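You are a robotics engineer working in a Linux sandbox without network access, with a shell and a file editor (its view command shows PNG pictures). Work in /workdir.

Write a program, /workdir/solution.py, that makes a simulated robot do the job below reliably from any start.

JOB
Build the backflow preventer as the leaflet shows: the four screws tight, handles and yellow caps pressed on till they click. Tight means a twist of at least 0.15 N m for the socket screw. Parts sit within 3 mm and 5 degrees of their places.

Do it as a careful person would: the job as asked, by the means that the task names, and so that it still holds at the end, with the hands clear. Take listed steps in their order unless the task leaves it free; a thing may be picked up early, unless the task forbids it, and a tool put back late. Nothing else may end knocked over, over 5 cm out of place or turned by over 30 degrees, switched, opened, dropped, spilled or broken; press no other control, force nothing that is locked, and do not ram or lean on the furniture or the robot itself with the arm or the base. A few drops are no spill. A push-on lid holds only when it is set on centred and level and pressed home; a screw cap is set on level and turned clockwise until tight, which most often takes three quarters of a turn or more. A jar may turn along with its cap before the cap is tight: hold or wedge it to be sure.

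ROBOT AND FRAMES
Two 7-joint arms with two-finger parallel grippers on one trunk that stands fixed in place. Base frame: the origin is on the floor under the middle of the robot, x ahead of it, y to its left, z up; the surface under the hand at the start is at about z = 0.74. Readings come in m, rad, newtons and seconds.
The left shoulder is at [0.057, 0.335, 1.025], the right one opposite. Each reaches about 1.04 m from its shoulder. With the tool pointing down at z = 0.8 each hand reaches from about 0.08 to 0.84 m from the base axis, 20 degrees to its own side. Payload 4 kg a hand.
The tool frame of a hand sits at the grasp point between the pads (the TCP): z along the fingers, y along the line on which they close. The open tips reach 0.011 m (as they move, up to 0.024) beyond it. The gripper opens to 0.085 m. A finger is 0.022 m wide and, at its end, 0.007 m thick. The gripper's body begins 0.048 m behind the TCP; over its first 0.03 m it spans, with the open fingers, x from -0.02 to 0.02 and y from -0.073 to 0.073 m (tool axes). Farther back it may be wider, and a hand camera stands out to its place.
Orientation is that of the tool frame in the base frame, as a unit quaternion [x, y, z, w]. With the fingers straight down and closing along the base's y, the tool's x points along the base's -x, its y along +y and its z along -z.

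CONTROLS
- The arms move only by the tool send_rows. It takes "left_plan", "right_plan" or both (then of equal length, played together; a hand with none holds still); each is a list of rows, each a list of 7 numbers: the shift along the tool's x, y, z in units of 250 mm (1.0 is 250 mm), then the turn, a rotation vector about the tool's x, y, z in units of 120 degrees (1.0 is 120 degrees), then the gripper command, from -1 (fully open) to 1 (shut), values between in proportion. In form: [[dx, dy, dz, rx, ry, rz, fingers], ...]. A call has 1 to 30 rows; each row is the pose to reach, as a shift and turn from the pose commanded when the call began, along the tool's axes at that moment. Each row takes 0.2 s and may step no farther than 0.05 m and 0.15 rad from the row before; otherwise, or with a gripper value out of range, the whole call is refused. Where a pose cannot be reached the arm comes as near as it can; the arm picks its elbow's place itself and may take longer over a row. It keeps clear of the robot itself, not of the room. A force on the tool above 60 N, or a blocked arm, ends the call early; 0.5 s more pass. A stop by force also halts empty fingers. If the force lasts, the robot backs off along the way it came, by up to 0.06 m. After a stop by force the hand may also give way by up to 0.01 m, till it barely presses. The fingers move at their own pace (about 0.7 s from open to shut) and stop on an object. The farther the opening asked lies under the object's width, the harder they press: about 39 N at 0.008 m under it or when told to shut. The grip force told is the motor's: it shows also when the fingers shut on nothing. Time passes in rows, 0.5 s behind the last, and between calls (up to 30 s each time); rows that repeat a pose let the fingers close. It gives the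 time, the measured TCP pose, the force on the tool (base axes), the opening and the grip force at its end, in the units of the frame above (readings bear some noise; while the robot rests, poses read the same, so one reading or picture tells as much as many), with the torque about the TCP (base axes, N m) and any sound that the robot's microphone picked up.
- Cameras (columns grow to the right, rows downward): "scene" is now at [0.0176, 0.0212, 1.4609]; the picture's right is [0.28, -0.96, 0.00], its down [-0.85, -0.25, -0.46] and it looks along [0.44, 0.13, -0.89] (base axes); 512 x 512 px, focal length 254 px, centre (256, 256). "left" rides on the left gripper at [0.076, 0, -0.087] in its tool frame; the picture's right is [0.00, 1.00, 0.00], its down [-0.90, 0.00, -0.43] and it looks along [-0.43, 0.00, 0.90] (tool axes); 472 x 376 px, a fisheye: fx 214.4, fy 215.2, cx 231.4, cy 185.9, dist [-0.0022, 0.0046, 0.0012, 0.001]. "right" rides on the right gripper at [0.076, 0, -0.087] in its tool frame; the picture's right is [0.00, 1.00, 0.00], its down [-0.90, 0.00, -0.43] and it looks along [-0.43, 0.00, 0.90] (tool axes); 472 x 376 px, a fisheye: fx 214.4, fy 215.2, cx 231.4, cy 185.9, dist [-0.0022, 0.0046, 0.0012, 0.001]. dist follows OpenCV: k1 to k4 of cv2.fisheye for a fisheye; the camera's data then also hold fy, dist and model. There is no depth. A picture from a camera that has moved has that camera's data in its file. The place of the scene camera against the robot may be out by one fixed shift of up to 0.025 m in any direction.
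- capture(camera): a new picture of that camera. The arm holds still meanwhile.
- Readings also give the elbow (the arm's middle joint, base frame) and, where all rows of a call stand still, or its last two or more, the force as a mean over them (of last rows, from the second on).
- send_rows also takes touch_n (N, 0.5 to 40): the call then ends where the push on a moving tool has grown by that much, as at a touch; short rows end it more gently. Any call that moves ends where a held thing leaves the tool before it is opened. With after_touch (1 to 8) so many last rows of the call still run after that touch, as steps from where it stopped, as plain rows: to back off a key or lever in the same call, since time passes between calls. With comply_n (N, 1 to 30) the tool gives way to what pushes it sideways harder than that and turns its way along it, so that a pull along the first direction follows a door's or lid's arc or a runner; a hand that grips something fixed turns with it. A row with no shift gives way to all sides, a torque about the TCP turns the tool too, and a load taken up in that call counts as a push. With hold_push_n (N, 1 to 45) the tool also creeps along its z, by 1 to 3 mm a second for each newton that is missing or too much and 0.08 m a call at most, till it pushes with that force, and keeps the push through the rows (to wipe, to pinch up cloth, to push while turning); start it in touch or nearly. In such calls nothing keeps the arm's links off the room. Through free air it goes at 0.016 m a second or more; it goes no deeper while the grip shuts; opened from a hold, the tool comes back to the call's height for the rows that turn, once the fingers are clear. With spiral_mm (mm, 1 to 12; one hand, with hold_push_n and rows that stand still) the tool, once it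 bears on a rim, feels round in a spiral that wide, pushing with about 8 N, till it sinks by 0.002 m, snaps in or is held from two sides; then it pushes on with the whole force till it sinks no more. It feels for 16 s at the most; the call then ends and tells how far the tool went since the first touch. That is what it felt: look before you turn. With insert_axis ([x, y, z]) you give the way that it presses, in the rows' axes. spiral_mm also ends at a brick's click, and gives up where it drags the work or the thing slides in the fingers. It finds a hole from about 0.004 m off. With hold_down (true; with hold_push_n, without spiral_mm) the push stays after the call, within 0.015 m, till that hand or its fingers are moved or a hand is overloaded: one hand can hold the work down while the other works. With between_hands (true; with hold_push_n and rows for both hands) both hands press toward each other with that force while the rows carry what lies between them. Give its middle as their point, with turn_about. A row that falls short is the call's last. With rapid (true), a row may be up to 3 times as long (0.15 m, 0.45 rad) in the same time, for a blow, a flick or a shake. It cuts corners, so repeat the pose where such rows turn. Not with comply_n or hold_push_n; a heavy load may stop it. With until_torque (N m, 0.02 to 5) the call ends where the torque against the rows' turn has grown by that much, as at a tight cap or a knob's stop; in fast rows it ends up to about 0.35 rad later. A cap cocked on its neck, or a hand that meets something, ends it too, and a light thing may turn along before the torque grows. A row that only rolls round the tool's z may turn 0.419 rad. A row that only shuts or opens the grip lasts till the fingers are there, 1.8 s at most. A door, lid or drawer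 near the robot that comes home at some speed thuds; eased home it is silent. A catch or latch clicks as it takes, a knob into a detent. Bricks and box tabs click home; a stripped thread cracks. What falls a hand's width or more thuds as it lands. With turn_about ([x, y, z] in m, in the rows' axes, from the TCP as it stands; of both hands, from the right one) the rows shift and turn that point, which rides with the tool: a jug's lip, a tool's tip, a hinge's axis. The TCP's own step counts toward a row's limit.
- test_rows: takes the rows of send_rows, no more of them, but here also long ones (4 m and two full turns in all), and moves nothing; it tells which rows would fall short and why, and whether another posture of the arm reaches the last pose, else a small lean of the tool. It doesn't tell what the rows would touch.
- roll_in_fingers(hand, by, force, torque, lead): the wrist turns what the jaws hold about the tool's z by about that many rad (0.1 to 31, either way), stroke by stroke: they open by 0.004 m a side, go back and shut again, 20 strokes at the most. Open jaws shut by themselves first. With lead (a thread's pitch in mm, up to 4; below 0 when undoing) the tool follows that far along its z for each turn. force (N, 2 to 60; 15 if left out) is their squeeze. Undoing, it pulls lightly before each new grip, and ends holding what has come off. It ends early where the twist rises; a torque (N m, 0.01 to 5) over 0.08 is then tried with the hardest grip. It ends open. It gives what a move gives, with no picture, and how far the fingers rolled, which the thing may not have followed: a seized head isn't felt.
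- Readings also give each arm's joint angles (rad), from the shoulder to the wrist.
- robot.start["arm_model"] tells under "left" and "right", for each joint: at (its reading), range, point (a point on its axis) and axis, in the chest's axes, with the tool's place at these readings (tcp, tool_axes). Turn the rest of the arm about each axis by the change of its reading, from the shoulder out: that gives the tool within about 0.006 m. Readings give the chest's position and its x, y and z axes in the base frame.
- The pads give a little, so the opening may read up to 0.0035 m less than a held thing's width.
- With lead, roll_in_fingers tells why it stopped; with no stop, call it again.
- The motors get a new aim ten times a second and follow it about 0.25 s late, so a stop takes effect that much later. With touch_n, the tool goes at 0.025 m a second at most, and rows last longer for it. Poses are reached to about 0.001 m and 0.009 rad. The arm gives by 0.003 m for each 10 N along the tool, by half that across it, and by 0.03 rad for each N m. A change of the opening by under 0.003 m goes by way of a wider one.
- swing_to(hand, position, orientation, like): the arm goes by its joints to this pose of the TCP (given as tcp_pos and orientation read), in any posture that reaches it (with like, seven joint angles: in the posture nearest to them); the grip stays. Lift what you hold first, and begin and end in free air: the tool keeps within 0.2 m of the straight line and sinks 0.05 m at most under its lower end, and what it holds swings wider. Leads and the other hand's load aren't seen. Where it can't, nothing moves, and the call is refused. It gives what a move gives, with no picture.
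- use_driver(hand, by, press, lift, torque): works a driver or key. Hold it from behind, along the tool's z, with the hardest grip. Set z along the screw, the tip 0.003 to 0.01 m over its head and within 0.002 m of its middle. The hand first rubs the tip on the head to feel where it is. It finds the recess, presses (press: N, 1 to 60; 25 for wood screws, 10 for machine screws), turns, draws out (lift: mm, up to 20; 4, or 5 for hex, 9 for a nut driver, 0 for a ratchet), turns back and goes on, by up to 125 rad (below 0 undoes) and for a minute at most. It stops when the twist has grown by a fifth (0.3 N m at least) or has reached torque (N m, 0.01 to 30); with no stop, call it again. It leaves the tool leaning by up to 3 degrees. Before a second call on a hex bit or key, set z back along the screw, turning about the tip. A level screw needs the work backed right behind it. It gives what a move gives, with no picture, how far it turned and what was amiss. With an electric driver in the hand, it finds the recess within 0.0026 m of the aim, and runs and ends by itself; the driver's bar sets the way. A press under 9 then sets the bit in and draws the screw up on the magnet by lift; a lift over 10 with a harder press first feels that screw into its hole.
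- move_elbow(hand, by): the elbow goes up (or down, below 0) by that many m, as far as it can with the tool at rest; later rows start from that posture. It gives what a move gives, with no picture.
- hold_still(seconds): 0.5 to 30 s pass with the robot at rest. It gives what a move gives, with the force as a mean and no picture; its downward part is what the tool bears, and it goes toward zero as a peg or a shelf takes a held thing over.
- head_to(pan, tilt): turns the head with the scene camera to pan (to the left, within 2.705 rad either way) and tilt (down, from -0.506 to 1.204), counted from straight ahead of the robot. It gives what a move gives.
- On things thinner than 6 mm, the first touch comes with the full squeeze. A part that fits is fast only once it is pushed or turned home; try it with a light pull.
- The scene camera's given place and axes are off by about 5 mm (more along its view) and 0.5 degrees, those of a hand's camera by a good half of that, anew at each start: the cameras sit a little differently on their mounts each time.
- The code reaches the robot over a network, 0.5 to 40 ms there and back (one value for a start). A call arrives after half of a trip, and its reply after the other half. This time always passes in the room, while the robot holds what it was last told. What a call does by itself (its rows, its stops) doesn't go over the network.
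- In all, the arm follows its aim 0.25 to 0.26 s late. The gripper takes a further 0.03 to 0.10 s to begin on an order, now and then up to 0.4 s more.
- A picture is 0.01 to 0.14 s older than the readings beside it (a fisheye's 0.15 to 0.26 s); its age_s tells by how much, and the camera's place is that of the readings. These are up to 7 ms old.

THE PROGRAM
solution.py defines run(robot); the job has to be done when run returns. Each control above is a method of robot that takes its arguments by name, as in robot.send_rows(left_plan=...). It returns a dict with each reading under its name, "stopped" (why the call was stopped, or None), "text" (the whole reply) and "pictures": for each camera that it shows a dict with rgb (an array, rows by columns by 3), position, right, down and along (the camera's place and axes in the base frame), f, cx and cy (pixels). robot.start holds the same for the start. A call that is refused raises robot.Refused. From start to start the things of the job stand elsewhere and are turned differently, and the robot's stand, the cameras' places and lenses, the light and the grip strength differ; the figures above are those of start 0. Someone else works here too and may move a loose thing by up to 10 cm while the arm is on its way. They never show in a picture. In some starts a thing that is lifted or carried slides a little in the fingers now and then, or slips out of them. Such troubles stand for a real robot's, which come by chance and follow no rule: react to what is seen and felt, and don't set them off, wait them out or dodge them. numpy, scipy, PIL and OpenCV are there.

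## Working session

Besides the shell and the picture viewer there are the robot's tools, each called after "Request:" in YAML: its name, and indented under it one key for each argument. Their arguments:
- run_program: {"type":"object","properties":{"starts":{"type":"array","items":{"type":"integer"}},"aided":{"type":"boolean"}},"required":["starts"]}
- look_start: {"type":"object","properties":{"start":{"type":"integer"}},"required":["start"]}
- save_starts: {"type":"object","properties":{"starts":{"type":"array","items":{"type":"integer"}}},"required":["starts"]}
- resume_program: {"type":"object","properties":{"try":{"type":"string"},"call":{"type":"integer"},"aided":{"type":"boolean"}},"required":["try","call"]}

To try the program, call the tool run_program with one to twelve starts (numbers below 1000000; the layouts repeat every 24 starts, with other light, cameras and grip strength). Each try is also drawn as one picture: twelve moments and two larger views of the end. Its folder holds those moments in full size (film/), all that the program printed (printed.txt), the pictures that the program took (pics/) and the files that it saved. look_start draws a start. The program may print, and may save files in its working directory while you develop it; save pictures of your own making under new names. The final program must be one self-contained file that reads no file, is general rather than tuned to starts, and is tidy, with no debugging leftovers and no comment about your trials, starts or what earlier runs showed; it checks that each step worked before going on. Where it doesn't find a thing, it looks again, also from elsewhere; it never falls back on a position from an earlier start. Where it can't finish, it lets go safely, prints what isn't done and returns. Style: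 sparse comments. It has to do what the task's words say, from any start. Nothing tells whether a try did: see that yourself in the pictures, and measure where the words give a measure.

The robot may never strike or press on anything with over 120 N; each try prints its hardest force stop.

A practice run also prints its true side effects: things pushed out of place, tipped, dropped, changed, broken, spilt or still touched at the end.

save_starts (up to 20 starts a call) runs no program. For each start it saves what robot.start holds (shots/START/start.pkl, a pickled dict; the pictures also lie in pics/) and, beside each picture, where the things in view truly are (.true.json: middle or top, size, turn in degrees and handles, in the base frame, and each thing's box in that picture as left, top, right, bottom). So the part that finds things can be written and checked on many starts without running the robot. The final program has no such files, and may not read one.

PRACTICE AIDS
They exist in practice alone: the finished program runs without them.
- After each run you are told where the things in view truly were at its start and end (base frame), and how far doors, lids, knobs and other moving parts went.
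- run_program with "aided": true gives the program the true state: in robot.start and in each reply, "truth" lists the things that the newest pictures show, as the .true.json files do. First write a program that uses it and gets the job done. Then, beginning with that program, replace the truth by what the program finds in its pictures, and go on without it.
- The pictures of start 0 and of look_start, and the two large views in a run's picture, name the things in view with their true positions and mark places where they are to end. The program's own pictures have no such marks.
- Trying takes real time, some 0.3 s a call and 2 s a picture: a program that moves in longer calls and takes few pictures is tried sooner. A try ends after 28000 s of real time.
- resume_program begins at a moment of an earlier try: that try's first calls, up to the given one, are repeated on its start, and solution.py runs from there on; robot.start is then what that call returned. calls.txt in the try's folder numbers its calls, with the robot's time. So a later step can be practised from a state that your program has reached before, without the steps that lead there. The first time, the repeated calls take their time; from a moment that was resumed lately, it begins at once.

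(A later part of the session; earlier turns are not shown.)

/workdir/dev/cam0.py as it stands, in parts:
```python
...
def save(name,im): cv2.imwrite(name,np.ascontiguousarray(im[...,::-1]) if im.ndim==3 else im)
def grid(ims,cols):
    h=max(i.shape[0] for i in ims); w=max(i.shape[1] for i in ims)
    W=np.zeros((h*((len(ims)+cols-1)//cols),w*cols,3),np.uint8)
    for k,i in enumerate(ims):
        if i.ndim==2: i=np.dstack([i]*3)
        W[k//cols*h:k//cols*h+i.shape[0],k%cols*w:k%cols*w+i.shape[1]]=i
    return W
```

```bash
cd /workdir; cat > dev/g1.py <<'E'
import math, time, pickle
import numpy as np
import cv2
from scipy.spatial.transform import Rotation as Rot
np.set_printoptions(precision=3,suppress=True,linewidth=150)
def rz(a): return Rot.from_euler('z',a).as_matrix()
def down(yaw, tilt=0.0):
    return rz(yaw) @ Rot.from_euler('y', -tilt).as_matrix() @ np.diag([-1.0, 1.0, -1.0])
def project(pic,P):
    R=np.array([pic['right'],pic['down'],pic['along']],float).T; q=(np.asarray(P,float)-pic['position'])@R
    return np.stack([pic['f']*q[...,0]/q[...,2]+pic['cx'],pic['f']*q[...,1]/q[...,2]+pic['cy']],-1)
def rect(pic,c,w,res):
    u=(np.arange(w)-(w-1)/2)*res
    P=np.asarray(c)+u[None,:,None]*np.array([1,0,0])+u[:,None,None]*np.array([0,1,0])
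    uv=project(pic,P).astype(np.float32)
    return cv2.remap(pic['rgb'],uv[...,0],uv[...,1],cv2.INTER_CUBIC)
def brass(im):
    f=im.astype(np.float32)+8
    w=np.median(f.reshape(-1,3),0); f=f/(w/w.mean())**0.7
    s=f.sum(2); r,g,b=f[...,0]/s,f[...,1]/s,f[...,2]/s
    return np.clip(((r-b)-0.10)/0.12,0,1)*np.clip((g-b-0.03)/0.05,0,1)*np.clip((r-g+0.0)/0.03,0,1)
def find(pic):
    res=0.004; n=300; c=np.array([0.6,0.05,0.785])
    m=brass(rect(pic,c,n,res))
    k=(np.arange(121)-60)*res; best=(-1e9,)
    for yaw in np.radians(np.arange(-80,81,2)):
        a=k[None]*np.cos(yaw)+k[:,None]*np.sin(yaw); b=-k[None]*np.sin(yaw)+k[:,None]*np.cos(yaw)
        ins=((abs(a)<0.016)&(abs(b)<0.17))|((abs(a-0.006)<0.028)&(abs(b)<0.069))
        out=(abs(a)<0.055)&(abs(b)<0.19)&~ins&(abs(a)>0.026)
        t=(ins/ins.sum()-0.7*out/out.sum()).astype(np.float32)
        s=cv2.filter2D(m,-1,t,borderType=cv2.BORDER_CONSTANT); i,j=np.unravel_index(s.argmax(),s.shape)
        if s[i,j]>best[0]: best=(s[i,j],c[0]+(j-(n-1)/2)*res,c[1]+(i-(n-1)/2)*res,yaw)
    return best
CAM=np.array([0.076,0,-0.087])
class Arm:
    def __init__(s,robot,side):
        s.r,s.side=robot,side; s.sg=1 if side=='left' else -1
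        s.S=np.array([0.06,0.33*s.sg,1.025]); s.yaw=0; s.tilt=0; s.read(robot.start); s.grip=-1
    def read(s,rep):
        s.rep=rep; s.p=np.array(rep[s.side+'_tcp_pos']); s.R=Rot.from_quat(rep[s.side+'_orientation']).as_matrix()
        s.q=np.array(rep[s.side+'_joint angles']); s.E=np.array(rep[s.side+'_elbow']); return rep
    def unwrap(s,p,yaw,tilt):
        w=p-0.3096*down(yaw,tilt)[:,2]-s.S; phi=math.atan2(w[1],w[0])
        rel=(s.sg*(yaw-phi))%(2*np.pi)
        return phi+s.sg*rel,rel,np.linalg.norm(w)
    def plan(s,p,yaw,tilt):
        n=max(1,math.ceil(np.linalg.norm(p-s.p)/0.045),math.ceil(math.hypot(yaw-s.yaw,tilt-s.tilt)/0.135))
        return [(s.p+(p-s.p)*k/n,down(s.yaw+(yaw-s.yaw)*k/n,s.tilt+(tilt-s.tilt)*k/n)) for k in range(1,n+1)]
    def rows(s,poses):
        return [[float(v) for v in [*(s.R.T@(p-s.p)/0.25),*(Rot.from_matrix(s.R.T@R).as_rotvec()/math.radians(120)),s.grip]] for p,R in poses]
    def go(s,p,yaw,tilt):
        p=np.array(p,float); poses=s.plan(p,yaw,tilt)
        while poses:
            rep=s.read(s.r.send_rows(**{s.side+'_plan':s.rows(poses[:20])})); poses=poses[20:]
            if rep['stopped']: print('STOP',rep['text']); break
        s.yaw,s.tilt=yaw,tilt
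        e=np.linalg.norm(s.p-p); a=Rot.from_matrix(s.R.T@down(yaw,tilt)).magnitude()
        print(s.side,'t %.1f'%s.rep['time'],p,'yaw %.0f tilt %.0f'%(np.degrees(yaw),np.degrees(tilt)),'err %.4f %.3f'%(e,a),s.q,s.E,'rel %.0f d %.3f'%(np.degrees(s.unwrap(p,yaw,tilt)[1]),s.unwrap(p,yaw,tilt)[2]))
LOG=[]
def shot(a,name,cam=None):
    cam=cam or a.side
    rep=a.r.capture(camera=cam); LOG.append((name,cam,a.p.copy(),a.R.copy(),rep['pictures'][cam],rep.get('truth'))); return rep['pictures'][cam]
def run(robot):
    L,R=Arm(robot,'left'),Arm(robot,'right')
    for a in (L,R):
        a.go([0.30,0.55*a.sg,1.08],a.sg*2.2,0)
    pic=shot(L,'scene','scene'); b=find(pic); print(b)
    B=np.array([b[1]+0.015,b[2],0]); Rb=rz(b[3])
    a=min((L,R),key=lambda a:np.linalg.norm(a.S[:2]-B[:2]))
    def view(name,cam,yaw,tilt):
        c=B+Rb@np.array(cam); yaw=yaw+b[3]
        for k in range(12):
            p=c-down(yaw,tilt)@CAM; y,rel,d=a.unwrap(p,yaw,tilt)
            if d>0.72: u=a.S-c; u[2]=0; c=c+u/np.linalg.norm(u)*(d-0.715)
            elif d<0.27: u=c-a.S; u[2]=0; c=c+u/np.linalg.norm(u)*(0.28-d)
            else: break
        if not 0.2<rel<5.4: print('skip',name,rel); return
        a.go(p,y,tilt); shot(a,name)
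    ys=[0.17,-0.02,-0.22][::a.sg]
    for y in ys: view('near',(-0.20,y,0.99),np.pi,-0.1)
    for y in ys[::-1]: view('far',(-0.04,y,0.99),np.pi,-0.2)
    for yaw,tilt,x,y,z in ((180,-0.35,-0.05,0,0.88),(120,0,-0.03,0,0.85),(70,0,-0.01,0.03,0.85),(30,0,0,-0.03,0.86),(90,-0.3,-0.01,-0.03,0.87),(270,0,-0.01,0,0.85)):
        yaw=np.radians(yaw)*a.sg
        view('flange',np.array([x,y*a.sg,z])+down(yaw,tilt)@CAM,yaw,tilt)
    a.go(a.p+[0,0,0.1],a.yaw,a.tilt)
    pickle.dump(LOG,open('log.pkl','wb'))
E
cp dev/g1.py solution.py
```

```text
(no output)
```

Request:
run_program:
  starts: [2,3,8,10,14,18,20,22]
  aided: true

```text
start 2: the program crashed; ended at 32 s after 26 calls; force stops 0; side effects: none; picture: runs/016_start2/film.png
truly, at the start (base frame, m): check seat middle [0.544, -0.141, 0.75], turned 0.0 degrees; check poppet middle [0.647, 0.094, 0.756], turned -47.0 degrees; check seat middle [0.7, -0.245, 0.75], turned -115.0 degrees; check poppet middle [0.682, -0.058, 0.756], turned 82.0 degrees; cover gasket middle [0.63, 0.224, 0.759], turned -101.0 degrees; domed cover middle [0.513, 0.191, 0.756], turned -106.0 degrees; socket screw middle [0.709, 0.116, 0.756], turned -25.0 degrees; socket screw middle [0.558, -0.056, 0.756], turned -142.0 degrees; wing handle middle [0.576, 0.013, 0.749], turned 4.0 degrees; wing handle middle [0.57, -0.239, 0.749], turned -133.0 degrees; test cap middle [0.499, -0.285, 0.748], turned -8.0 degrees; test cap middle [0.498, -0.201, 0.748], turned -79.0 degrees; test cap middle [0.706, 0.012, 0.748], turned 85.0 degrees; yellow drip tube middle [0.563, -0.334, 0.744]; red drip tube middle [0.563, -0.426, 0.744]; screw block middle [0.63, -0.195, 0.753], turned -90.0 degrees
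truly, at the end (base frame, m): check seat middle [0.544, -0.141, 0.75], turned 0.0 degrees; check poppet middle [0.647, 0.094, 0.756], turned -47.0 degrees; check seat middle [0.7, -0.245, 0.75], turned -115.0 degrees; check poppet middle [0.682, -0.058, 0.756], turned 82.0 degrees; cover gasket middle [0.63, 0.224, 0.759], turned -101.0 degrees; domed cover middle [0.513, 0.191, 0.756], turned -106.0 degrees; socket screw middle [0.709, 0.116, 0.756], turned -25.0 degrees; socket screw middle [0.694, -0.127, 0.756], turned 87.0 degrees; socket screw middle [0.558, -0.056, 0.756], turned -142.0 degrees; wing handle middle [0.576, 0.013, 0.749], turned 4.0 degrees; wing handle middle [0.57, -0.239, 0.749], turned -133.0 degrees; test cap middle [0.499, -0.285, 0.748], turned -8.0 degrees; test cap middle [0.498, -0.201, 0.748], turned -79.0 degrees; test cap middle [0.706, 0.012, 0.748], turned 85.0 degrees; screw block middle [0.63, -0.195, 0.753], turned -90.0 degrees; tee hex key middle [0.758, 0.228, 0.808], turned 11.0 degrees
err 0.0025 0.006 [ 0.559  0.588 -0.161  1.562  0.197  0.929 -0.803] [ 0.259 -0.207  1.378] rel 218 d 0.526
right t 15.5 [0.482 0.162 0.896] yaw -180 tilt -6 err 0.0029 0.003 [ 0.843  0.885 -0.129  0.969  0.19   1.232 -0.981] [ 0.282 -0.089  1.295] rel 232 d 0.654
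right t 17.6 [0.63  0.145 0.89 ] yaw -180 tilt -11 err 0.0038 0.011 [ 0.731  1.148 -0.087  0.449  0.211  1.4   -0.78 ] [ 0.349 -0.078  1.196] rel 223 d 0.716
right t 19.8 [ 0.652 -0.028  0.89 ] yaw -180 tilt -11 err 0.0015 0.009 [ 0.457  0.855 -0.136  1.075  0.244  1.058 -0.644] [ 0.346 -0.199  1.302] rel 210 d 0.633
right t 21.5 [ 0.652 -0.228  0.89 ] yaw -180 tilt -11 err 0.0028 0.006 [ 0.082  0.695 -0.182  1.412  0.202  0.853 -0.328] [ 0.327 -0.312  1.349] rel 191 d 0.566
right t 23.4 [ 0.699 -0.008  0.88 ] yaw -180 tilt -20 err 0.0047 0.008 [ 0.518  0.918 -0.049  1.023  0.274  0.923 -0.681] [ 0.352 -0.17   1.281] rel 211 d 0.639
right t 26.6 [ 0.692 -0.023  0.85 ] yaw -120 tilt 0 err 0.0048 0.008 [ 0.375  1.203 -0.37   0.454  0.347  1.506  0.511] [ 0.427 -0.195  1.176] rel 146 d 0.716
right t 28.6 [ 0.707 -0.056  0.85 ] yaw -70 tilt 0 err 0.0019 0.009 [ 0.316  1.213 -0.457  0.461  0.428  1.511  1.414] [ 0.435 -0.214  1.177] rel 93 d 0.716
right t 30.5 [ 0.688 -0.016  0.86 ] yaw -30 tilt 0 err 0.0024 0.006 [ 0.368  1.213 -0.524  0.431  0.485  1.552  2.035] [ 0.43  -0.193  1.173] rel 57 d 0.717
right t 31.9 [0.717 0.009 0.87 ] yaw -90 tilt -17 err 0.0247 0.669 [ 0.415  1.37  -0.525  0.021  0.408  1.768  1.768] [ 0.44  -0.17   1.113] rel 111 d 0.716
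Traceback (most recent call last):
  File "solution.py", line 84, in run
    view('flange',np.array([x,y*a.sg,z])+down(yaw,tilt)@CAM,yaw,tilt)
    ~~~~^^^^^^^^^^^^^^^^^^^^^^^^^^^^^^^^^^^^^^^^^^^^^^^^^^^^^^^^^^^^^
  File "solution.py", line 78, in view
    a.go(p,y,tilt); shot(a,name)
    ~~~~^^^^^^^^^^
  File "solution.py", line 54, in go
    rep=s.read(s.r.send_rows(**{s.side+'_plan':s.rows(poses[:20])})); poses=poses[20:]
               ~~~~~~~~~~~~~^^^^^^^^^^^^^^^^^^^^^^^^^^^^^^^^^^^^^^^
Refused: row 1 steps farther than a row can; nothing moved

start 3: the program crashed; ended at 9 s after 4 calls; force stops 0; side effects: none; picture: runs/016_start3/film.png
truly, at the start (base frame, m): check seat middle [0.39, 0.177, 0.75], turned 179.0 degrees; check poppet middle [0.339, -0.148, 0.756], turned -7.0 degrees; check seat middle [0.458, 0.013, 0.75], turned -120.0 degrees; check poppet middle [0.46, 0.183, 0.756], turned 125.0 degrees; cover gasket middle [0.475, 0.292, 0.759], turned -89.0 degrees; domed cover middle [0.366, 0.298, 0.756], turned 122.0 degrees; socket screw middle [0.354, 0.108, 0.756], turned 29.0 degrees; socket screw middle [0.403, -0.02, 0.756], turned -110.0 degrees; socket screw middle [0.4, 0.033, 0.756], turned -69.0 degrees; socket screw middle [0.422, -0.175, 0.756], turned -83.0 degrees; wing handle middle [0.646, 0.145, 0.749], turned 91.0 degrees; wing handle middle [0.455, 0.086, 0.749], turned 70.0 degrees; test cap middle [0.516, 0.072, 0.748], turned -93.0 degrees; test cap middle [0.538, -0.114, 0.748], turned -131.0 degrees; test cap middle [0.336, 0.013, 0.748], turned -13.0 degrees; screw block middle [0.48, -0.095, 0.753], turned -90.0 degrees
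truly, at the end (base frame, m): check seat middle [0.39, 0.177, 0.75], turned 179.0 degrees; check poppet middle [0.339, -0.148, 0.756], turned -7.0 degrees; check seat middle [0.458, 0.013, 0.75], turned -120.0 degrees; check poppet middle [0.46, 0.183, 0.756], turned 125.0 degrees; cover gasket middle [0.475, 0.292, 0.759], turned -89.0 degrees; domed cover middle [0.366, 0.298, 0.756], turned 122.0 degrees; socket screw middle [0.354, 0.108, 0.756], turned 29.0 degrees; socket screw middle [0.403, -0.02, 0.756], turned -110.0 degrees; socket screw middle [0.4, 0.033, 0.756], turned -69.0 degrees; socket screw middle [0.422, -0.175, 0.756], turned -83.0 degrees; wing handle middle [0.646, 0.145, 0.749], turned 91.0 degrees; wing handle middle [0.455, 0.086, 0.749], turned 70.0 degrees; test cap middle [0.516, 0.072, 0.748], turned -93.0 degrees; test cap middle [0.538, -0.114, 0.748], turned -131.0 degrees; test cap middle [0.336, 0.013, 0.748], turned -13.0 degrees; green drip tube middle [0.412, -0.418, 0.744]
left t 3.6 [0.3  0.55 1.08] yaw 126 tilt 0 err 0.0430 0.391 [ 0.274  1.011  2.297  1.745 -0.796  2.049 -3.063] [0.41  0.248 1.242] rel 84 d 0.489
right t 8.3 [ 0.3  -0.55  1.08] yaw -126 tilt 0 err 0.0007 0.005 [-0.525  0.028  0.227  1.721 -0.007  1.388  1.698] [ 0.069 -0.341  1.445] rel 84 d 0.489
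(np.float32(0.7803678), np.float64(0.582), np.float64(0.092), np.float64(0.0))
Traceback (most recent call last):
  File "solution.py", line 80, in run
    for y in ys: view('near',(-0.20,y,0.99),np.pi,-0.1)
                 ~~~~^^^^^^^^^^^^^^^^^^^^^^^^^^^^^^^^^^
  File "solution.py", line 78, in view
    a.go(p,y,tilt); shot(a,name)
    ~~~~^^^^^^^^^^
  File "solution.py", line 54, in go
    rep=s.read(s.r.send_rows(**{s.side+'_plan':s.rows(poses[:20])})); poses=poses[20:]
               ~~~~~~~~~~~~~^^^^^^^^^^^^^^^^^^^^^^^^^^^^^^^^^^^^^^^
Refused: row 1 steps farther than a row can; nothing moved

start 8: the program ran to its end; ended at 39 s after 29 calls; force stops 0; side effects: none; picture: runs/016_start8/film.png
truly, at the start (base frame, m): check seat middle [0.406, 0.021, 0.75], turned -15.0 degrees; check poppet middle [0.311, -0.101, 0.756], turned 120.0 degrees; check seat middle [0.313, -0.024, 0.75], turned -109.0 degrees; check poppet middle [0.491, -0.044, 0.756], turned -147.0 degrees; cover gasket middle [0.411, 0.241, 0.759], turned -86.0 degrees; domed cover middle [0.308, 0.207, 0.756], turned -108.0 degrees; socket screw middle [0.497, 0.128, 0.756], turned 108.0 degrees; socket screw middle [0.413, 0.139, 0.756], turned 45.0 degrees; socket screw middle [0.36, 0.067, 0.756], turned 56.0 degrees; socket screw middle [0.484, -0.098, 0.756], turned 132.0 degrees; wing handle middle [0.478, 0.184, 0.749], turned -98.0 degrees; wing handle middle [0.537, -0.228, 0.749], turned 112.0 degrees; test cap middle [0.46, 0.045, 0.748], turned 80.0 degrees; test cap middle [0.341, -0.185, 0.748], turned 31.0 degrees; test cap middle [0.5, 0.018, 0.748], turned -58.0 degrees; screw block middle [0.43, -0.145, 0.753], turned -90.0 degrees
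truly, at the end (base frame, m): check seat middle [0.406, 0.021, 0.75], turned -15.0 degrees; check poppet middle [0.311, -0.101, 0.756], turned 120.0 degrees; check seat middle [0.313, -0.024, 0.75], turned -109.0 degrees; check poppet middle [0.491, -0.044, 0.756], turned -147.0 degrees; cover gasket middle [0.411, 0.241, 0.759], turned -86.0 degrees; domed cover middle [0.308, 0.207, 0.756], turned -108.0 degrees; socket screw middle [0.497, 0.128, 0.756], turned 108.0 degrees; socket screw middle [0.413, 0.139, 0.756], turned 45.0 degrees; socket screw middle [0.36, 0.067, 0.756], turned 56.0 degrees; socket screw middle [0.484, -0.098, 0.756], turned 132.0 degrees; wing handle middle [0.478, 0.184, 0.749], turned -98.0 degrees; wing handle middle [0.537, -0.228, 0.749], turned 112.0 degrees; test cap middle [0.46, 0.045, 0.748], turned 80.0 degrees; test cap middle [0.341, -0.185, 0.748], turned 31.0 degrees; test cap middle [0.5, 0.018, 0.748], turned -58.0 degrees; backflow leaflet middle [0.727, -0.008, 0.873], turned -105.0 degrees
left t 4.1 [0.3  0.55 1.08] yaw 126 tilt 0 err 0.0004 0.005 [-0.56   0.03   0.195  1.719 -0.009  1.389  1.698] [0.068 0.342 1.446] rel 84 d 0.489
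right t 8.1 [ 0.3  -0.55  1.08] yaw -126 tilt 0 err 0.0006 0.006 [-0.949  0.047 -0.208  1.702  0.003  1.396  1.682] [ 0.064 -0.345  1.443] rel 84 d 0.489
(np.float32(0.76787317), np.float64(0.526), np.float64(0.028000000000000004), np.float64(0.0))
left t 11.5 [0.274 0.198 0.896] yaw 180 tilt -6 err 0.0015 0.011 [-1.34  -0.351 -1.611  2.36  -0.483  0.733  0.063] [0.012 0.186 1.418] rel 216 d 0.288
left t 13.1 [0.274 0.008 0.896] yaw 180 tilt -6 err 0.0012 0.006 [-1.319 -0.623 -1.915  1.962 -0.654  0.96  -0.3  ] [-0.015  0.088  1.362] rel 240 d 0.411
left t 14.8 [ 0.274 -0.192  0.896] yaw 180 tilt -6 err 0.0012 0.003 [-1.567 -0.799 -2.4    1.323 -0.463  1.154 -0.834] [0.039 0.024 1.315] rel 251 d 0.581
left t 16.9 [ 0.444 -0.192  0.89 ] yaw 180 tilt -11 err 0.0012 0.004 [-1.857 -0.946 -2.405  1.049 -0.466  1.18  -0.681] [ 0.138 -0.005  1.27 ] rel 238 d 0.636
left t 19.2 [0.444 0.008 0.89 ] yaw 180 tilt -11 err 0.0020 0.008 [-1.909 -0.634 -2.37   1.696 -0.419  0.833 -0.335] [0.128 0.087 1.361] rel 225 d 0.486
left t 20.8 [0.444 0.198 0.89 ] yaw 180 tilt -11 err 0.0026 0.008 [-2.227 -0.417 -2.353  2.061 -0.456  0.623  0.147] [0.154 0.182 1.405] rel 202 d 0.387
left t 22.3 [0.491 0.028 0.88 ] yaw 180 tilt -20 err 0.0013 0.002 [-1.927 -0.66  -2.346  1.77  -0.461  0.614 -0.258] [0.135 0.077 1.352] rel 223 d 0.467
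left t 24.7 [0.511 0.028 0.85 ] yaw 120 tilt 0 err 0.0014 0.008 [-2.32  -0.784 -2.649  1.412 -0.391  1.049  0.794] [0.251 0.099 1.324] rel 154 d 0.559
left t 26.8 [0.531 0.058 0.85 ] yaw 70 tilt 0 err 0.0012 0.009 [-2.375 -0.789 -2.615  1.419 -0.431  1.047  1.761] [0.265 0.105 1.318] rel 100 d 0.560
left t 29.3 [ 0.541 -0.002  0.86 ] yaw 30 tilt 0 err 0.0009 0.007 [-2.332 -0.853 -2.648  1.23  -0.4    1.15   2.323] [0.268 0.09  1.299] rel 65 d 0.602
left t 31.7 [ 0.531 -0.002  0.87 ] yaw 90 tilt -17 err 0.0011 0.006 [-2.384 -0.763 -2.56   1.473 -0.801  1.047  1.669] [0.262 0.116 1.326] rel 117 d 0.547
left t 37.6 [0.531 0.028 0.85 ] yaw 270 tilt 0 err 0.0005 0.008 [-2.049 -1.105 -1.854  1.339 -1.047  1.428 -1.438] [ 0.225 -0.012  1.209] rel 303 d 0.575
left t 38.9 [0.531 0.028 0.95 ] yaw 270 tilt 0 err 0.0013 0.004 [-2.066 -0.986 -1.782  1.192 -0.955  1.613 -1.503] [0.219 0.014 1.254] rel 303 d 0.607

start 10: the program ran to its end; ended at 40 s after 29 calls; force stops 0; side effects: none; picture: runs/016_start10/film.png
truly, at the start (base frame, m): check seat middle [0.509, -0.18, 0.75], turned -149.0 degrees; check poppet middle [0.4, -0.001, 0.756], turned -160.0 degrees; check seat middle [0.312, -0.039, 0.75], turned -72.0 degrees; check poppet middle [0.281, -0.151, 0.756], turned 146.0 degrees; cover gasket middle [0.365, 0.172, 0.759], turned -84.0 degrees; domed cover middle [0.255, 0.242, 0.756], turned -90.0 degrees; socket screw middle [0.249, 0.006, 0.756], turned -56.0 degrees; socket screw middle [0.266, -0.036, 0.756], turned 32.0 degrees; socket screw middle [0.315, -0.108, 0.756], turned -60.0 degrees; socket screw middle [0.56, -0.231, 0.756], turned 177.0 degrees; wing handle middle [0.465, 0.128, 0.749], turned -73.0 degrees; wing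 handle middle [0.452, -0.058, 0.749], turned 176.0 degrees; test cap middle [0.327, 0.014, 0.748], turned -119.0 degrees; test cap middle [0.234, 0.112, 0.748], turned -94.0 degrees; test cap middle [0.271, 0.061, 0.748], turned -112.0 degrees; tee hex key middle [0.484, 0.261, 0.808], turned 20.0 degrees
truly, at the end (base frame, m): check seat middle [0.509, -0.18, 0.75], turned -149.0 degrees; check poppet middle [0.4, -0.001, 0.756], turned -160.0 degrees; check seat middle [0.312, -0.039, 0.75], turned -72.0 degrees; check poppet middle [0.281, -0.151, 0.756], turned 146.0 degrees; cover gasket middle [0.365, 0.172, 0.759], turned -84.0 degrees; domed cover middle [0.255, 0.242, 0.756], turned -90.0 degrees; socket screw middle [0.249, 0.006, 0.756], turned -56.0 degrees; socket screw middle [0.266, -0.036, 0.756], turned 32.0 degrees; socket screw middle [0.315, -0.108, 0.756], turned -60.0 degrees; socket screw middle [0.56, -0.231, 0.756], turned 177.0 degrees; wing handle middle [0.465, 0.128, 0.749], turned -73.0 degrees; wing handle middle [0.452, -0.058, 0.749], turned 176.0 degrees; test cap middle [0.327, 0.014, 0.748], turned -119.0 degrees; test cap middle [0.234, 0.112, 0.748], turned -94.0 degrees; test cap middle [0.271, 0.061, 0.748], turned -112.0 degrees; tee hex key middle [0.484, 0.261, 0.808], turned 20.0 degrees
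left t 4.2 [0.3  0.55 1.08] yaw 126 tilt 0 err 0.0032 0.002 [-0.405  0.026  0.353  1.731 -0.007  1.388  1.7  ] [0.067 0.34  1.446] rel 84 d 0.489
right t 8.1 [ 0.3  -0.55  1.08] yaw -126 tilt 0 err 0.0019 0.002 [-1.841  0.178 -1.271  1.681  0.171  1.408  1.491] [ 0.033 -0.394  1.439] rel 84 d 0.489
(np.float32(0.81549716), np.float64(0.49), np.float64(0.060000000000000005), np.float64(0.0))
left t 11.9 [0.264 0.22  0.896] yaw 180 tilt -6 err 0.0033 0.003 [-1.269 -0.229 -1.566  2.405 -0.319  0.663 -0.065] [0.017 0.238 1.434] rel 213 d 0.272
left t 13.6 [0.238 0.04  0.896] yaw 180 tilt -6 err 0.0022 0.004 [-1.189 -0.543 -1.864  2.1   -0.599  0.876 -0.349] [-0.036  0.127  1.383] rel 243 d 0.371
left t 15.9 [ 0.238 -0.16   0.896] yaw 180 tilt -6 err 0.0042 0.004 [-1.518 -0.703 -2.471  1.475 -0.375  1.066 -0.909] [0.028 0.054 1.343] rel 253 d 0.542
left t 17.3 [ 0.408 -0.16   0.89 ] yaw 180 tilt -11 err 0.0046 0.007 [-1.817 -0.826 -2.478  1.283 -0.377  1.047 -0.695] [0.117 0.023 1.306] rel 240 d 0.592
left t 19.0 [0.408 0.04  0.89 ] yaw 180 tilt -11 err 0.0035 0.009 [-1.901 -0.513 -2.419  1.869 -0.332  0.721 -0.38 ] [0.114 0.127 1.391] rel 225 d 0.441
left t 20.8 [0.408 0.23  0.89 ] yaw 180 tilt -11 err 0.0070 0.005 [-2.267 -0.295 -2.403  2.197 -0.309  0.548  0.075] [0.128 0.225 1.427] rel 199 d 0.347
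left t 22.9 [0.455 0.06  0.88 ] yaw 180 tilt -20 err 0.0024 0.005 [-1.911 -0.555 -2.374  1.93  -0.361  0.518 -0.312] [0.123 0.109 1.381] rel 223 d 0.421
left t 26.1 [0.475 0.06  0.85 ] yaw 120 tilt 0 err 0.0033 0.005 [-2.309 -0.702 -2.641  1.592 -0.394  0.953  0.846] [0.232 0.118 1.346] rel 153 d 0.513
left t 28.0 [0.495 0.09  0.85 ] yaw 70 tilt 0 err 0.0013 0.004 [-2.374 -0.695 -2.639  1.607 -0.389  0.935  1.791] [0.243 0.128 1.344] rel 99 d 0.515
left t 29.8 [0.505 0.03  0.86 ] yaw 30 tilt 0 err 0.0006 0.002 [-2.304 -0.763 -2.627  1.433 -0.4    1.054  2.374] [0.241 0.102 1.329] rel 64 d 0.556
left t 32.2 [0.495 0.03  0.87 ] yaw 90 tilt -17 err 0.0013 0.005 [-2.353 -0.688 -2.515  1.646 -0.831  1.     1.775] [0.237 0.127 1.349] rel 116 d 0.503
left t 38.1 [0.495 0.06  0.85 ] yaw 270 tilt 0 err 0.0010 0.006 [-1.979 -1.068 -1.798  1.534 -1.056  1.388 -1.304] [ 0.197 -0.015  1.222] rel 302 d 0.529
left t 40.1 [0.495 0.061 0.951] yaw 270 tilt 0 err 0.0046 0.007 [-1.99  -0.949 -1.712  1.391 -0.937  1.567 -1.381] [0.188 0.009 1.265] rel 302 d 0.563

start 14: the program ran to its end; ended at 38 s after 29 calls; force stops 0; side effects: none; picture: runs/016_start14/film.png
truly, at the start (base frame, m): check seat middle [0.33, -0.23, 0.75], turned -175.0 degrees; check poppet middle [0.634, -0.095, 0.756], turned -23.0 degrees; check seat middle [0.552, -0.048, 0.75], turned 42.0 degrees; check poppet middle [0.352, -0.092, 0.756], turned 69.0 degrees; cover gasket middle [0.434, 0.142, 0.759], turned -125.0 degrees; domed cover middle [0.412, 0.02, 0.756], turned -5.0 degrees; socket screw middle [0.354, -0.18, 0.756], turned 108.0 degrees; socket screw middle [0.425, -0.043, 0.756], turned -53.0 degrees; socket screw middle [0.526, -0.16, 0.756], turned -113.0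 degrees; socket screw middle [0.542, 0.05, 0.756], turned 107.0 degrees; wing handle middle [0.548, 0.093, 0.749], turned 154.0 degrees; wing handle middle [0.548, -0.261, 0.749], turned -4.0 degrees; test cap middle [0.313, 0.138, 0.748], turned -123.0 degrees; test cap middle [0.397, -0.251, 0.748], turned 149.0 degrees; test cap middle [0.502, -0.061, 0.748], turned -64.0 degrees; tee hex key middle [0.601, 0.223, 0.808], turned 9.0 degrees
truly, at the end (base frame, m): check seat middle [0.33, -0.23, 0.75], turned -175.0 degrees; check poppet middle [0.634, -0.095, 0.756], turned -23.0 degrees; check seat middle [0.552, -0.048, 0.75], turned 42.0 degrees; check poppet middle [0.352, -0.092, 0.756], turned 69.0 degrees; cover gasket middle [0.434, 0.142, 0.759], turned -125.0 degrees; domed cover middle [0.412, 0.02, 0.756], turned -5.0 degrees; socket screw middle [0.354, -0.18, 0.756], turned 108.0 degrees; socket screw middle [0.425, -0.043, 0.756], turned -53.0 degrees; socket screw middle [0.526, -0.16, 0.756], turned -113.0 degrees; socket screw middle [0.542, 0.05, 0.756], turned 107.0 degrees; wing handle middle [0.548, 0.093, 0.749], turned 154.0 degrees; wing handle middle [0.548, -0.261, 0.749], turned -4.0 degrees; test cap middle [0.313, 0.138, 0.748], turned -123.0 degrees; test cap middle [0.397, -0.251, 0.748], turned 149.0 degrees; test cap middle [0.502, -0.061, 0.748], turned -64.0 degrees; tee hex key middle [0.601, 0.223, 0.808], turned 9.0 degrees
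left t 4.1 [0.3  0.55 1.08] yaw 126 tilt 0 err 0.0026 0.002 [-0.586  0.037  0.173  1.719 -0.009  1.386  1.703] [0.071 0.342 1.446] rel 84 d 0.489
right t 8.1 [ 0.3  -0.55  1.08] yaw -126 tilt 0 err 0.0005 0.005 [-1.124  0.049 -0.396  1.703  0.019  1.388  1.663] [ 0.065 -0.349  1.445] rel 84 d 0.489
(np.float32(0.836485), np.float64(0.582), np.float64(-0.008), np.float64(0.0))
right t 12.1 [ 0.33  -0.228  0.896] yaw -180 tilt -6 err 0.0025 0.009 [-0.199  0.187 -0.684  2.274  0.267  0.654 -0.674] [ 0.13  -0.348  1.439] rel 203 d 0.316
right t 13.7 [ 0.33  -0.028  0.896] yaw -180 tilt -6 err 0.0038 0.007 [ 0.459  0.449 -0.602  1.936  0.461  0.827 -1.328] [ 0.224 -0.258  1.406] rel 232 d 0.425
right t 15.2 [0.33  0.162 0.896] yaw -180 tilt -6 err 0.0035 0.003 [ 0.817  0.764 -0.565  1.337  0.524  1.145 -1.464] [ 0.261 -0.123  1.331] rel 244 d 0.576
right t 16.6 [0.5   0.162 0.89 ] yaw -180 tilt -11 err 0.0041 0.009 [ 0.703  0.939 -0.503  1.     0.604  1.218 -1.196] [ 0.322 -0.115  1.276] rel 232 d 0.643
right t 18.2 [ 0.5   -0.028  0.89 ] yaw -180 tilt -11 err 0.0020 0.013 [ 0.335  0.639 -0.534  1.616  0.593  0.878 -1.122] [ 0.297 -0.253  1.365] rel 219 d 0.512
right t 19.8 [ 0.5   -0.228  0.89 ] yaw -180 tilt -11 err 0.0013 0.002 [-0.162  0.478 -0.59   1.918  0.529  0.691 -0.738] [ 0.246 -0.367  1.4  ] rel 195 d 0.426
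right t 22.1 [ 0.547 -0.008  0.88 ] yaw -180 tilt -20 err 0.0039 0.007 [ 0.431  0.684 -0.428  1.58   0.74   0.791 -1.241] [ 0.304 -0.225  1.355] rel 220 d 0.520
right t 24.5 [ 0.567 -0.008  0.85 ] yaw -120 tilt 0 err 0.0026 0.009 [ 0.222  1.007 -0.81   1.154  0.703  1.251  0.063] [ 0.406 -0.259  1.255] rel 152 d 0.616
right t 27.2 [ 0.587 -0.038  0.85 ] yaw -70 tilt 0 err 0.0011 0.010 [ 0.11   1.073 -0.983  1.131  0.846  1.333  0.916] [ 0.424 -0.298  1.232] rel 99 d 0.617
right t 29.0 [0.597 0.022 0.86 ] yaw -30 tilt 0 err 0.0021 0.007 [ 0.241  1.166 -1.079  0.915  0.951  1.464  1.604] [ 0.436 -0.248  1.196] rel 63 d 0.658
right t 31.4 [0.587 0.022 0.87 ] yaw -90 tilt -17 err 0.0022 0.006 [ 0.023  1.059 -1.044  1.201  0.712  1.091  0.634] [ 0.426 -0.33   1.238] rel 116 d 0.604
right t 37.3 [ 0.587 -0.008  0.85 ] yaw -270 tilt 0 err 0.0004 0.007 [ 0.459  0.909 -0.19   1.089  0.162  1.152 -2.217] [ 0.357 -0.186  1.284] rel 301 d 0.632
right t 38.4 [ 0.587 -0.008  0.95 ] yaw -270 tilt 0 err 0.0021 0.003 [ 0.463  0.833 -0.216  0.909  0.162  1.415 -2.208] [ 0.339 -0.194  1.309] rel 301 d 0.660

start 18: the program ran to its end; ended at 40 s after 29 calls; force stops 0; side effects: none; picture: runs/016_start18/film.png
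truly, at the start (base frame, m): check seat middle [0.383, 0.033, 0.75], turned -178.0 degrees; check poppet middle [0.644, 0.179, 0.756], turned 149.0 degrees; check seat middle [0.39, -0.049, 0.75], turned -48.0 degrees; check poppet middle [0.539, -0.015, 0.756], turned -64.0 degrees; cover gasket middle [0.503, 0.309, 0.759], turned -81.0 degrees; domed cover middle [0.376, 0.283, 0.756], turned -102.0 degrees; socket screw middle [0.419, 0.081, 0.756], turned 57.0 degrees; socket screw middle [0.334, -0.081, 0.756], turned 39.0 degrees; socket screw middle [0.659, 0.107, 0.756], turned -53.0 degrees; socket screw middle [0.456, 0.164, 0.756], turned 92.0 degrees; wing handle middle [0.534, 0.046, 0.749], turned -135.0 degrees; wing handle middle [0.35, 0.153, 0.749], turned 86.0 degrees; test cap middle [0.528, 0.103, 0.748], turned -44.0 degrees; test cap middle [0.576, -0.149, 0.748], turned -2.0 degrees; test cap middle [0.406, -0.147, 0.748], turned -41.0 degrees; tee hex key middle [0.613, 0.313, 0.808], turned -11.0 degrees
truly, at the end (base frame, m): check seat middle [0.383, 0.033, 0.75], turned -178.0 degrees; check poppet middle [0.644, 0.179, 0.756], turned 149.0 degrees; check seat middle [0.39, -0.049, 0.75], turned -48.0 degrees; check poppet middle [0.539, -0.015, 0.756], turned -64.0 degrees; cover gasket middle [0.503, 0.309, 0.759], turned -81.0 degrees; domed cover middle [0.376, 0.283, 0.756], turned -102.0 degrees; socket screw middle [0.419, 0.081, 0.756], turned 57.0 degrees; socket screw middle [0.334, -0.081, 0.756], turned 39.0 degrees; socket screw middle [0.659, 0.107, 0.756], turned -53.0 degrees; socket screw middle [0.456, 0.164, 0.756], turned 92.0 degrees; wing handle middle [0.534, 0.046, 0.749], turned -135.0 degrees; wing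 handle middle [0.35, 0.153, 0.749], turned 86.0 degrees; test cap middle [0.528, 0.103, 0.748], turned -44.0 degrees; test cap middle [0.576, -0.149, 0.748], turned -2.0 degrees; test cap middle [0.406, -0.147, 0.748], turned -41.0 degrees; tee hex key middle [0.613, 0.313, 0.808], turned -11.0 degrees
left t 4.0 [0.3  0.55 1.08] yaw 126 tilt 0 err 0.0018 0.002 [ 1.14  -0.487  1.34   1.733  0.476  1.532  1.093] [-0.013  0.508  1.4  ] rel 84 d 0.489
right t 8.1 [ 0.3  -0.55  1.08] yaw -126 tilt 0 err 0.0015 0.002 [-0.408  0.03   0.353  1.723 -0.012  1.393  1.703] [ 0.069 -0.342  1.445] rel 84 d 0.489
(np.float32(0.8187945), np.float64(0.57), np.float64(0.088), np.float64(0.0))
left t 10.9 [0.318 0.258 0.896] yaw 180 tilt -6 err 0.0050 0.009 [ 1.044  0.077  0.777  2.368 -0.033  0.628 -0.244] [0.084 0.302 1.439] rel 198 d 0.298
left t 13.2 [0.318 0.068 0.896] yaw 180 tilt -6 err 0.0028 0.013 [ 1.354  0.332  0.656  2.08  -0.215  0.719 -0.579] [0.098 0.195 1.422] rel 229 d 0.390
left t 14.8 [ 0.318 -0.132  0.896] yaw 180 tilt -6 err 0.0066 0.004 [ 1.456  0.681  0.578  1.51  -0.316  1.007 -0.829] [0.097 0.064 1.351] rel 244 d 0.545
left t 16.2 [ 0.488 -0.132  0.89 ] yaw 180 tilt -11 err 0.0033 0.011 [ 1.171  0.846  0.576  1.178 -0.325  1.084 -0.653] [0.189 0.043 1.299] rel 232 d 0.613
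left t 18.6 [0.488 0.068 0.89 ] yaw 180 tilt -11 err 0.0038 0.008 [ 1.012  0.546  0.59   1.775 -0.297  0.735 -0.319] [0.178 0.144 1.381] rel 216 d 0.481
left t 20.2 [0.488 0.258 0.89 ] yaw 180 tilt -11 err 0.0028 0.005 [ 0.614  0.394  0.557  2.019 -0.326  0.6    0.14 ] [0.195 0.24  1.413] rel 191 d 0.409
left t 22.3 [0.535 0.088 0.88 ] yaw 180 tilt -20 err 0.0033 0.010 [ 0.979  0.588  0.6    1.805 -0.291  0.541 -0.274] [0.199 0.139 1.374] rel 213 d 0.465
left t 25.5 [0.555 0.088 0.85 ] yaw 120 tilt 0 err 0.0035 0.009 [ 0.559  0.754  0.18   1.4   -0.15   1.002  0.695] [0.307 0.183 1.333] rel 146 d 0.567
left t 27.5 [0.575 0.118 0.85 ] yaw 70 tilt 0 err 0.0008 0.008 [ 0.363  0.764 -0.044  1.375  0.035  0.998  1.513] [0.335 0.234 1.328] rel 92 d 0.573
left t 29.4 [0.585 0.058 0.86 ] yaw 30 tilt 0 err 0.0009 0.007 [ 0.367  0.846 -0.223  1.196  0.187  1.126  2.016] [0.355 0.22  1.307] rel 57 d 0.609
left t 31.8 [0.575 0.058 0.87 ] yaw 90 tilt -17 err 0.0023 0.007 [ 0.255  0.742 -0.136  1.403 -0.248  0.909  1.363] [0.333 0.261 1.336] rel 109 d 0.564
left t 37.8 [0.575 0.088 0.85 ] yaw 270 tilt 0 err 0.0018 0.006 [ 0.866  0.913  0.85   1.339 -0.688  1.192 -1.536] [0.283 0.08  1.277] rel 295 d 0.585
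left t 39.7 [0.575 0.086 0.95 ] yaw 270 tilt 0 err 0.0029 0.007 [ 0.862  0.805  0.913  1.192 -0.618  1.414 -1.593] [0.266 0.1   1.313] rel 295 d 0.616

start 20: the program ran to its end; ended at 39 s after 29 calls; force stops 0; side effects: none; picture: runs/016_start20/film.png
truly, at the start (base frame, m): check seat middle [0.386, -0.063, 0.75], turned 75.0 degrees; check poppet middle [0.568, 0.159, 0.756], turned 100.0 degrees; check seat middle [0.346, 0.251, 0.75], turned -2.0 degrees; check poppet middle [0.444, -0.094, 0.756], turned -95.0 degrees; cover gasket middle [0.526, 0.293, 0.759], turned -89.0 degrees; domed cover middle [0.439, 0.312, 0.756], turned -98.0 degrees; socket screw middle [0.596, 0.03, 0.756], turned 107.0 degrees; socket screw middle [0.551, 0.102, 0.756], turned -81.0 degrees; socket screw middle [0.624, -0.181, 0.756], turned -28.0 degrees; socket screw middle [0.668, -0.115, 0.756], turned 163.0 degrees; wing handle middle [0.46, 0.073, 0.749], turned 63.0 degrees; wing handle middle [0.375, 0.068, 0.749], turned 69.0 degrees; test cap middle [0.643, -0.147, 0.748], turned 175.0 degrees; tee hex key middle [0.642, 0.308, 0.808], turned 8.0 degrees; gasket rest middle [0.526, 0.293, 0.749], turned -89.0 degrees; yellow drip tube middle [0.462, -0.234, 0.744]
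truly, at the end (base frame, m): check seat middle [0.386, -0.063, 0.75], turned 75.0 degrees; check poppet middle [0.568, 0.159, 0.756], turned 100.0 degrees; check seat middle [0.346, 0.251, 0.75], turned -2.0 degrees; check poppet middle [0.444, -0.094, 0.756], turned -95.0 degrees; cover gasket middle [0.526, 0.293, 0.759], turned -89.0 degrees; domed cover middle [0.439, 0.312, 0.756], turned -98.0 degrees; socket screw middle [0.596, 0.03, 0.756], turned 107.0 degrees; socket screw middle [0.551, 0.102, 0.756], turned -81.0 degrees; socket screw middle [0.668, -0.115, 0.756], turned 163.0 degrees; wing handle middle [0.46, 0.073, 0.749], turned 63.0 degrees; wing handle middle [0.375, 0.068, 0.749], turned 69.0 degrees; test cap middle [0.684, 0.117, 0.748], turned -39.0 degrees; tee hex key middle [0.642, 0.308, 0.808], turned 8.0 degrees; backflow leaflet middle [0.864, 0.048, 0.873], turned -107.0 degrees; key block middle [0.642, 0.308, 0.761], turned 8.0 degrees; gasket rest middle [0.526, 0.293, 0.749], turned -89.0 degrees
left t 4.1 [0.3  0.55 1.08] yaw 126 tilt 0 err 0.0009 0.002 [-0.806  0.042 -0.063  1.707  0.003  1.395  1.684] [0.067 0.345 1.447] rel 84 d 0.489
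right t 8.0 [ 0.3  -0.55  1.08] yaw -126 tilt 0 err 0.0031 0.003 [-1.513  0.093 -0.826  1.695  0.065  1.388  1.621] [ 0.054 -0.363  1.445] rel 84 d 0.489
(np.float32(0.79964167), np.float64(0.654), np.float64(0.10400000000000001), np.float64(0.0))
left t 11.1 [0.402 0.274 0.896] yaw 180 tilt -6 err 0.0011 0.006 [ 0.363  0.244  0.218  2.152 -0.049  0.653 -0.117] [0.157 0.299 1.434] rel 190 d 0.363
left t 12.6 [0.402 0.084 0.896] yaw 180 tilt -6 err 0.0036 0.003 [ 0.785  0.4    0.15   1.899  0.009  0.766 -0.654] [0.18  0.217 1.412] rel 218 d 0.435
left t 14.2 [ 0.402 -0.116  0.896] yaw 180 tilt -6 err 0.0055 0.003 [ 1.031  0.67   0.127  1.398 -0.002  1.018 -0.93 ] [0.2   0.109 1.354] rel 235 d 0.572
left t 16.3 [ 0.572 -0.116  0.89 ] yaw 180 tilt -11 err 0.0045 0.008 [ 0.845  0.904  0.152  0.955  0.017  1.134 -0.77 ] [0.284 0.088 1.284] rel 225 d 0.656
left t 18.5 [0.572 0.084 0.89 ] yaw 180 tilt -11 err 0.0068 0.007 [ 0.576  0.646  0.148  1.508 -0.003  0.82  -0.459] [0.273 0.197 1.359] rel 209 d 0.540
left t 21.0 [0.572 0.274 0.89 ] yaw 180 tilt -11 err 0.0029 0.003 [ 0.19   0.513  0.096  1.735 -0.038  0.695 -0.087] [0.261 0.294 1.391] rel 187 d 0.484
left t 23.1 [0.619 0.104 0.88 ] yaw 180 tilt -20 err 0.0002 0.005 [ 0.583  0.653  0.202  1.567  0.04   0.616 -0.468] [0.277 0.19  1.357] rel 207 d 0.527
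left t 26.2 [0.639 0.104 0.85 ] yaw 120 tilt 0 err 0.0009 0.004 [ 0.284  0.923 -0.195  1.059  0.169  1.173  0.572] [0.382 0.242 1.28 ] rel 141 d 0.636
left t 28.1 [0.659 0.134 0.85 ] yaw 70 tilt 0 err 0.0011 0.006 [ 0.154  0.965 -0.393  1.012  0.342  1.215  1.414] [0.401 0.285 1.265] rel 88 d 0.644
left t 29.9 [0.669 0.074 0.86 ] yaw 30 tilt 0 err 0.0012 0.005 [ 0.229  1.068 -0.518  0.792  0.461  1.368  2.021] [0.417 0.254 1.232] rel 53 d 0.676
left t 32.2 [0.659 0.074 0.87 ] yaw 90 tilt -17 err 0.0011 0.002 [ 0.065  0.955 -0.478  1.045  0.113  1.1    1.187] [0.406 0.315 1.27 ] rel 105 d 0.637
left t 38.0 [0.659 0.104 0.85 ] yaw 270 tilt 0 err 0.0014 0.004 [ 0.532  0.976  0.433  0.972 -0.37   1.26  -1.733] [0.365 0.16  1.258] rel 291 d 0.654
left t 39.1 [0.659 0.105 0.951] yaw 270 tilt 0 err 0.0015 0.004 [ 0.511  0.897  0.443  0.801 -0.346  1.494 -1.768] [0.351 0.172 1.287] rel 291 d 0.682

start 22: the program ran to its end; ended at 33 s after 26 calls; force stops 0; side effects: none; picture: runs/016_start22/film.png
truly, at the start (base frame, m): check seat middle [0.529, 0.137, 0.75], turned 146.0 degrees; check poppet middle [0.792, 0.104, 0.756], turned -175.0 degrees; check seat middle [0.601, 0.085, 0.75], turned -9.0 degrees; check poppet middle [0.699, 0.053, 0.756], turned -40.0 degrees; cover gasket middle [0.439, 0.216, 0.759], turned -41.0 degrees; domed cover middle [0.392, 0.133, 0.756], turned -46.0 degrees; socket screw middle [0.543, 0.064, 0.756], turned -124.0 degrees; socket screw middle [0.594, 0.147, 0.756], turned 154.0 degrees; socket screw middle [0.693, -0.123, 0.756], turned -109.0 degrees; socket screw middle [0.71, -0.181, 0.756], turned 178.0 degrees; wing handle middle [0.611, -0.07, 0.749], turned 17.0 degrees; wing handle middle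 [0.484, -0.01, 0.749], turned 125.0 degrees; test cap middle [0.389, 0.049, 0.748], turned -123.0 degrees; test cap middle [0.682, -0.207, 0.748], turned 172.0 degrees; test cap middle [0.596, -0.001, 0.748], turned 53.0 degrees; tee hex key middle [0.534, 0.403, 0.808], turned 44.0 degrees
truly, at the end (base frame, m): check seat middle [0.529, 0.137, 0.75], turned 146.0 degrees; check poppet middle [0.792, 0.104, 0.756], turned -175.0 degrees; check seat middle [0.601, 0.085, 0.75], turned -9.0 degrees; check poppet middle [0.699, 0.053, 0.756], turned -40.0 degrees; cover gasket middle [0.439, 0.216, 0.759], turned -41.0 degrees; domed cover middle [0.392, 0.133, 0.756], turned -46.0 degrees; socket screw middle [0.543, 0.064, 0.756], turned -124.0 degrees; socket screw middle [0.594, 0.147, 0.756], turned 154.0 degrees; socket screw middle [0.693, -0.123, 0.756], turned -109.0 degrees; socket screw middle [0.71, -0.181, 0.756], turned 178.0 degrees; wing handle middle [0.611, -0.07, 0.749], turned 17.0 degrees; wing handle middle [0.484, -0.01, 0.749], turned 125.0 degrees; test cap middle [0.682, -0.207, 0.748], turned 172.0 degrees; test cap middle [0.596, -0.001, 0.748], turned 53.0 degrees; screw block middle [0.725, -0.046, 0.753], turned -45.0 degrees; backflow leaflet middle [0.865, 0.327, 0.873], turned -47.0 degrees
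left t 4.0 [0.3  0.55 1.08] yaw 126 tilt 0 err 0.0012 0.006 [-1.395  0.072 -0.689  1.695  0.042  1.395  1.637] [0.058 0.36  1.446] rel 84 d 0.489
right t 8.1 [ 0.3  -0.55  1.08] yaw -126 tilt 0 err 0.0014 0.008 [-1.265  0.063 -0.545  1.695  0.03   1.393  1.653] [ 0.06  -0.353  1.446] rel 84 d 0.489
(np.float32(0.79969686), np.float64(0.6699999999999999), np.float64(0.15200000000000002), np.float64(0.8028514559173916))
left t 12.1 [0.377 0.078 0.896] yaw 226 tilt -6 err 0.0042 0.013 [-1.59  -0.953 -1.597  1.862 -0.911  1.297 -0.569] [ 0.054 -0.019  1.266] rel 269 d 0.441
left t 13.8 [ 0.514 -0.054  0.896] yaw 226 tilt -6 err 0.0045 0.007 [-1.929 -1.121 -1.759  1.134 -1.012  1.539 -0.918] [ 0.179 -0.033  1.204] rel 269 d 0.620
left t 15.3 [ 0.579 -0.135  0.896] yaw 226 tilt -6 err 0.0032 0.002 [-2.225 -1.255 -1.847  0.379 -1.101  1.742 -1.33 ] [0.293 0.003 1.149] rel 270 d 0.719
left t 16.6 [ 0.677 -0.024  0.89 ] yaw 226 tilt -11 err 0.0038 0.009 [-2.375 -1.276 -1.794  0.424 -1.072  1.669 -1.126] [0.341 0.041 1.14 ] rel 261 d 0.719
left t 18.6 [0.632 0.068 0.89 ] yaw 226 tilt -11 err 0.0021 0.006 [-2.189 -1.175 -1.745  1.045 -1.005  1.471 -0.738] [0.276 0.004 1.183] rel 256 d 0.634
left t 20.2 [0.495 0.2   0.89 ] yaw 226 tilt -11 err 0.0040 0.009 [-1.963 -0.981 -1.623  1.789 -0.951  1.208 -0.264] [0.184 0.    1.251] rel 250 d 0.461
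left t 22.3 [0.65  0.116 0.88 ] yaw 226 tilt -20 err 0.0043 0.004 [-2.154 -1.218 -1.689  1.173 -0.986  1.325 -0.654] [ 0.266 -0.009  1.167] rel 255 d 0.610
left t 24.6 [0.664 0.13  0.85 ] yaw 166 tilt 0 err 0.0024 0.004 [-2.473 -1.148 -2.011  0.96  -0.977  1.489  0.41 ] [0.357 0.08  1.193] rel 184 d 0.650
left t 26.7 [0.656 0.166 0.85 ] yaw 116 tilt 0 err 0.0018 0.002 [-2.525 -1.08  -2.135  1.051 -0.859  1.396  1.342] [0.357 0.1   1.218] rel 131 d 0.633
left t 28.6 [0.707 0.131 0.86 ] yaw 76 tilt 0 err 0.0009 0.003 [-2.642 -1.155 -2.244  0.684 -0.799  1.524  1.836] [0.396 0.129 1.188] rel 93 d 0.692
left t 31.7 [0.7   0.124 0.87 ] yaw 136 tilt -17 err 0.0019 0.003 [-2.515 -1.007 -2.173  1.185 -1.082  1.189  1.136] [0.34  0.107 1.243] rel 150 d 0.608
skip flange 5.806366733307172
left t 32.9 [0.7   0.123 0.969] yaw 136 tilt -17 err 0.0011 0.011 [-2.529 -0.904 -2.126  1.03  -0.977  1.363  0.995] [0.327 0.127 1.282] rel 150 d 0.638
```

```bash
cd /workdir; ls runs
```

```text
003_start5
004_start0
005_start0
006_start0
007_start0
008_start0
009_start0
010_start0
011_start0
012_start0
013_start0
014_start0
015_start0
016_start10
016_start14
016_start18
016_start2
016_start20
016_start22
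016_start3
016_start8
```

```bash
cd /workdir; cat > dev/t9.py <<'E'
from cam0 import *
ims=[]
for s in (8,20):
    L=pickle.load(open(f'runs/016_start{s}/log.pkl','rb'))
    for n,side,p,R,pic,tr in L[1:]:
        d=R.T@(pic['position']-p)
        print(n,np.round(d*1000,1),pic['age_s'],end='; ')
    print()
    for k in (2,5,7): ims.append(L[k][4]['rgb'])
save('v/a.png',grid(ims,3))
E
python3 dev/t9.py
```

```text
near [ 75.9  -1.1 -87. ] 0.176; near [ 76.1  -1.2 -86.5] 0.196; near [ 76.1  -0.9 -86.6] 0.186; far [ 76.1  -0.8 -86.6] 0.177; far [ 76.1  -1.  -86.5] 0.169; far [ 76.4  -0.6 -86.8] 0.176; flange [ 76.3  -0.7 -86.5] 0.179; flange [ 75.3  -0.7 -86.3] 0.187; flange [ 75.4   0.2 -86.5] 0.192; flange [ 75.8   0.8 -86.8] 0.184; flange [ 75.8   0.1 -86.9] 0.192; flange [ 77.5  -0.  -86.4] 0.195; 
near [ 75.7   1.  -86.8] 0.236; near [ 75.6   0.9 -86.7] 0.25; near [ 76.2   0.4 -86.2] 0.231; far [ 75.6   0.8 -86.6] 0.241; far [ 75.9   0.8 -86.6] 0.226; far [ 75.7   1.1 -86.4] 0.255; flange [ 75.8   0.8 -86.7] 0.251; flange [ 76.7   1.  -86.9] 0.233; flange [ 77.5   0.2 -86.7] 0.247; flange [ 77.3  -0.8 -86.4] 0.237; flange [ 77.1   0.3 -86.4] 0.249; flange [ 75.6  -0.4 -86.8] 0.249; 
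```

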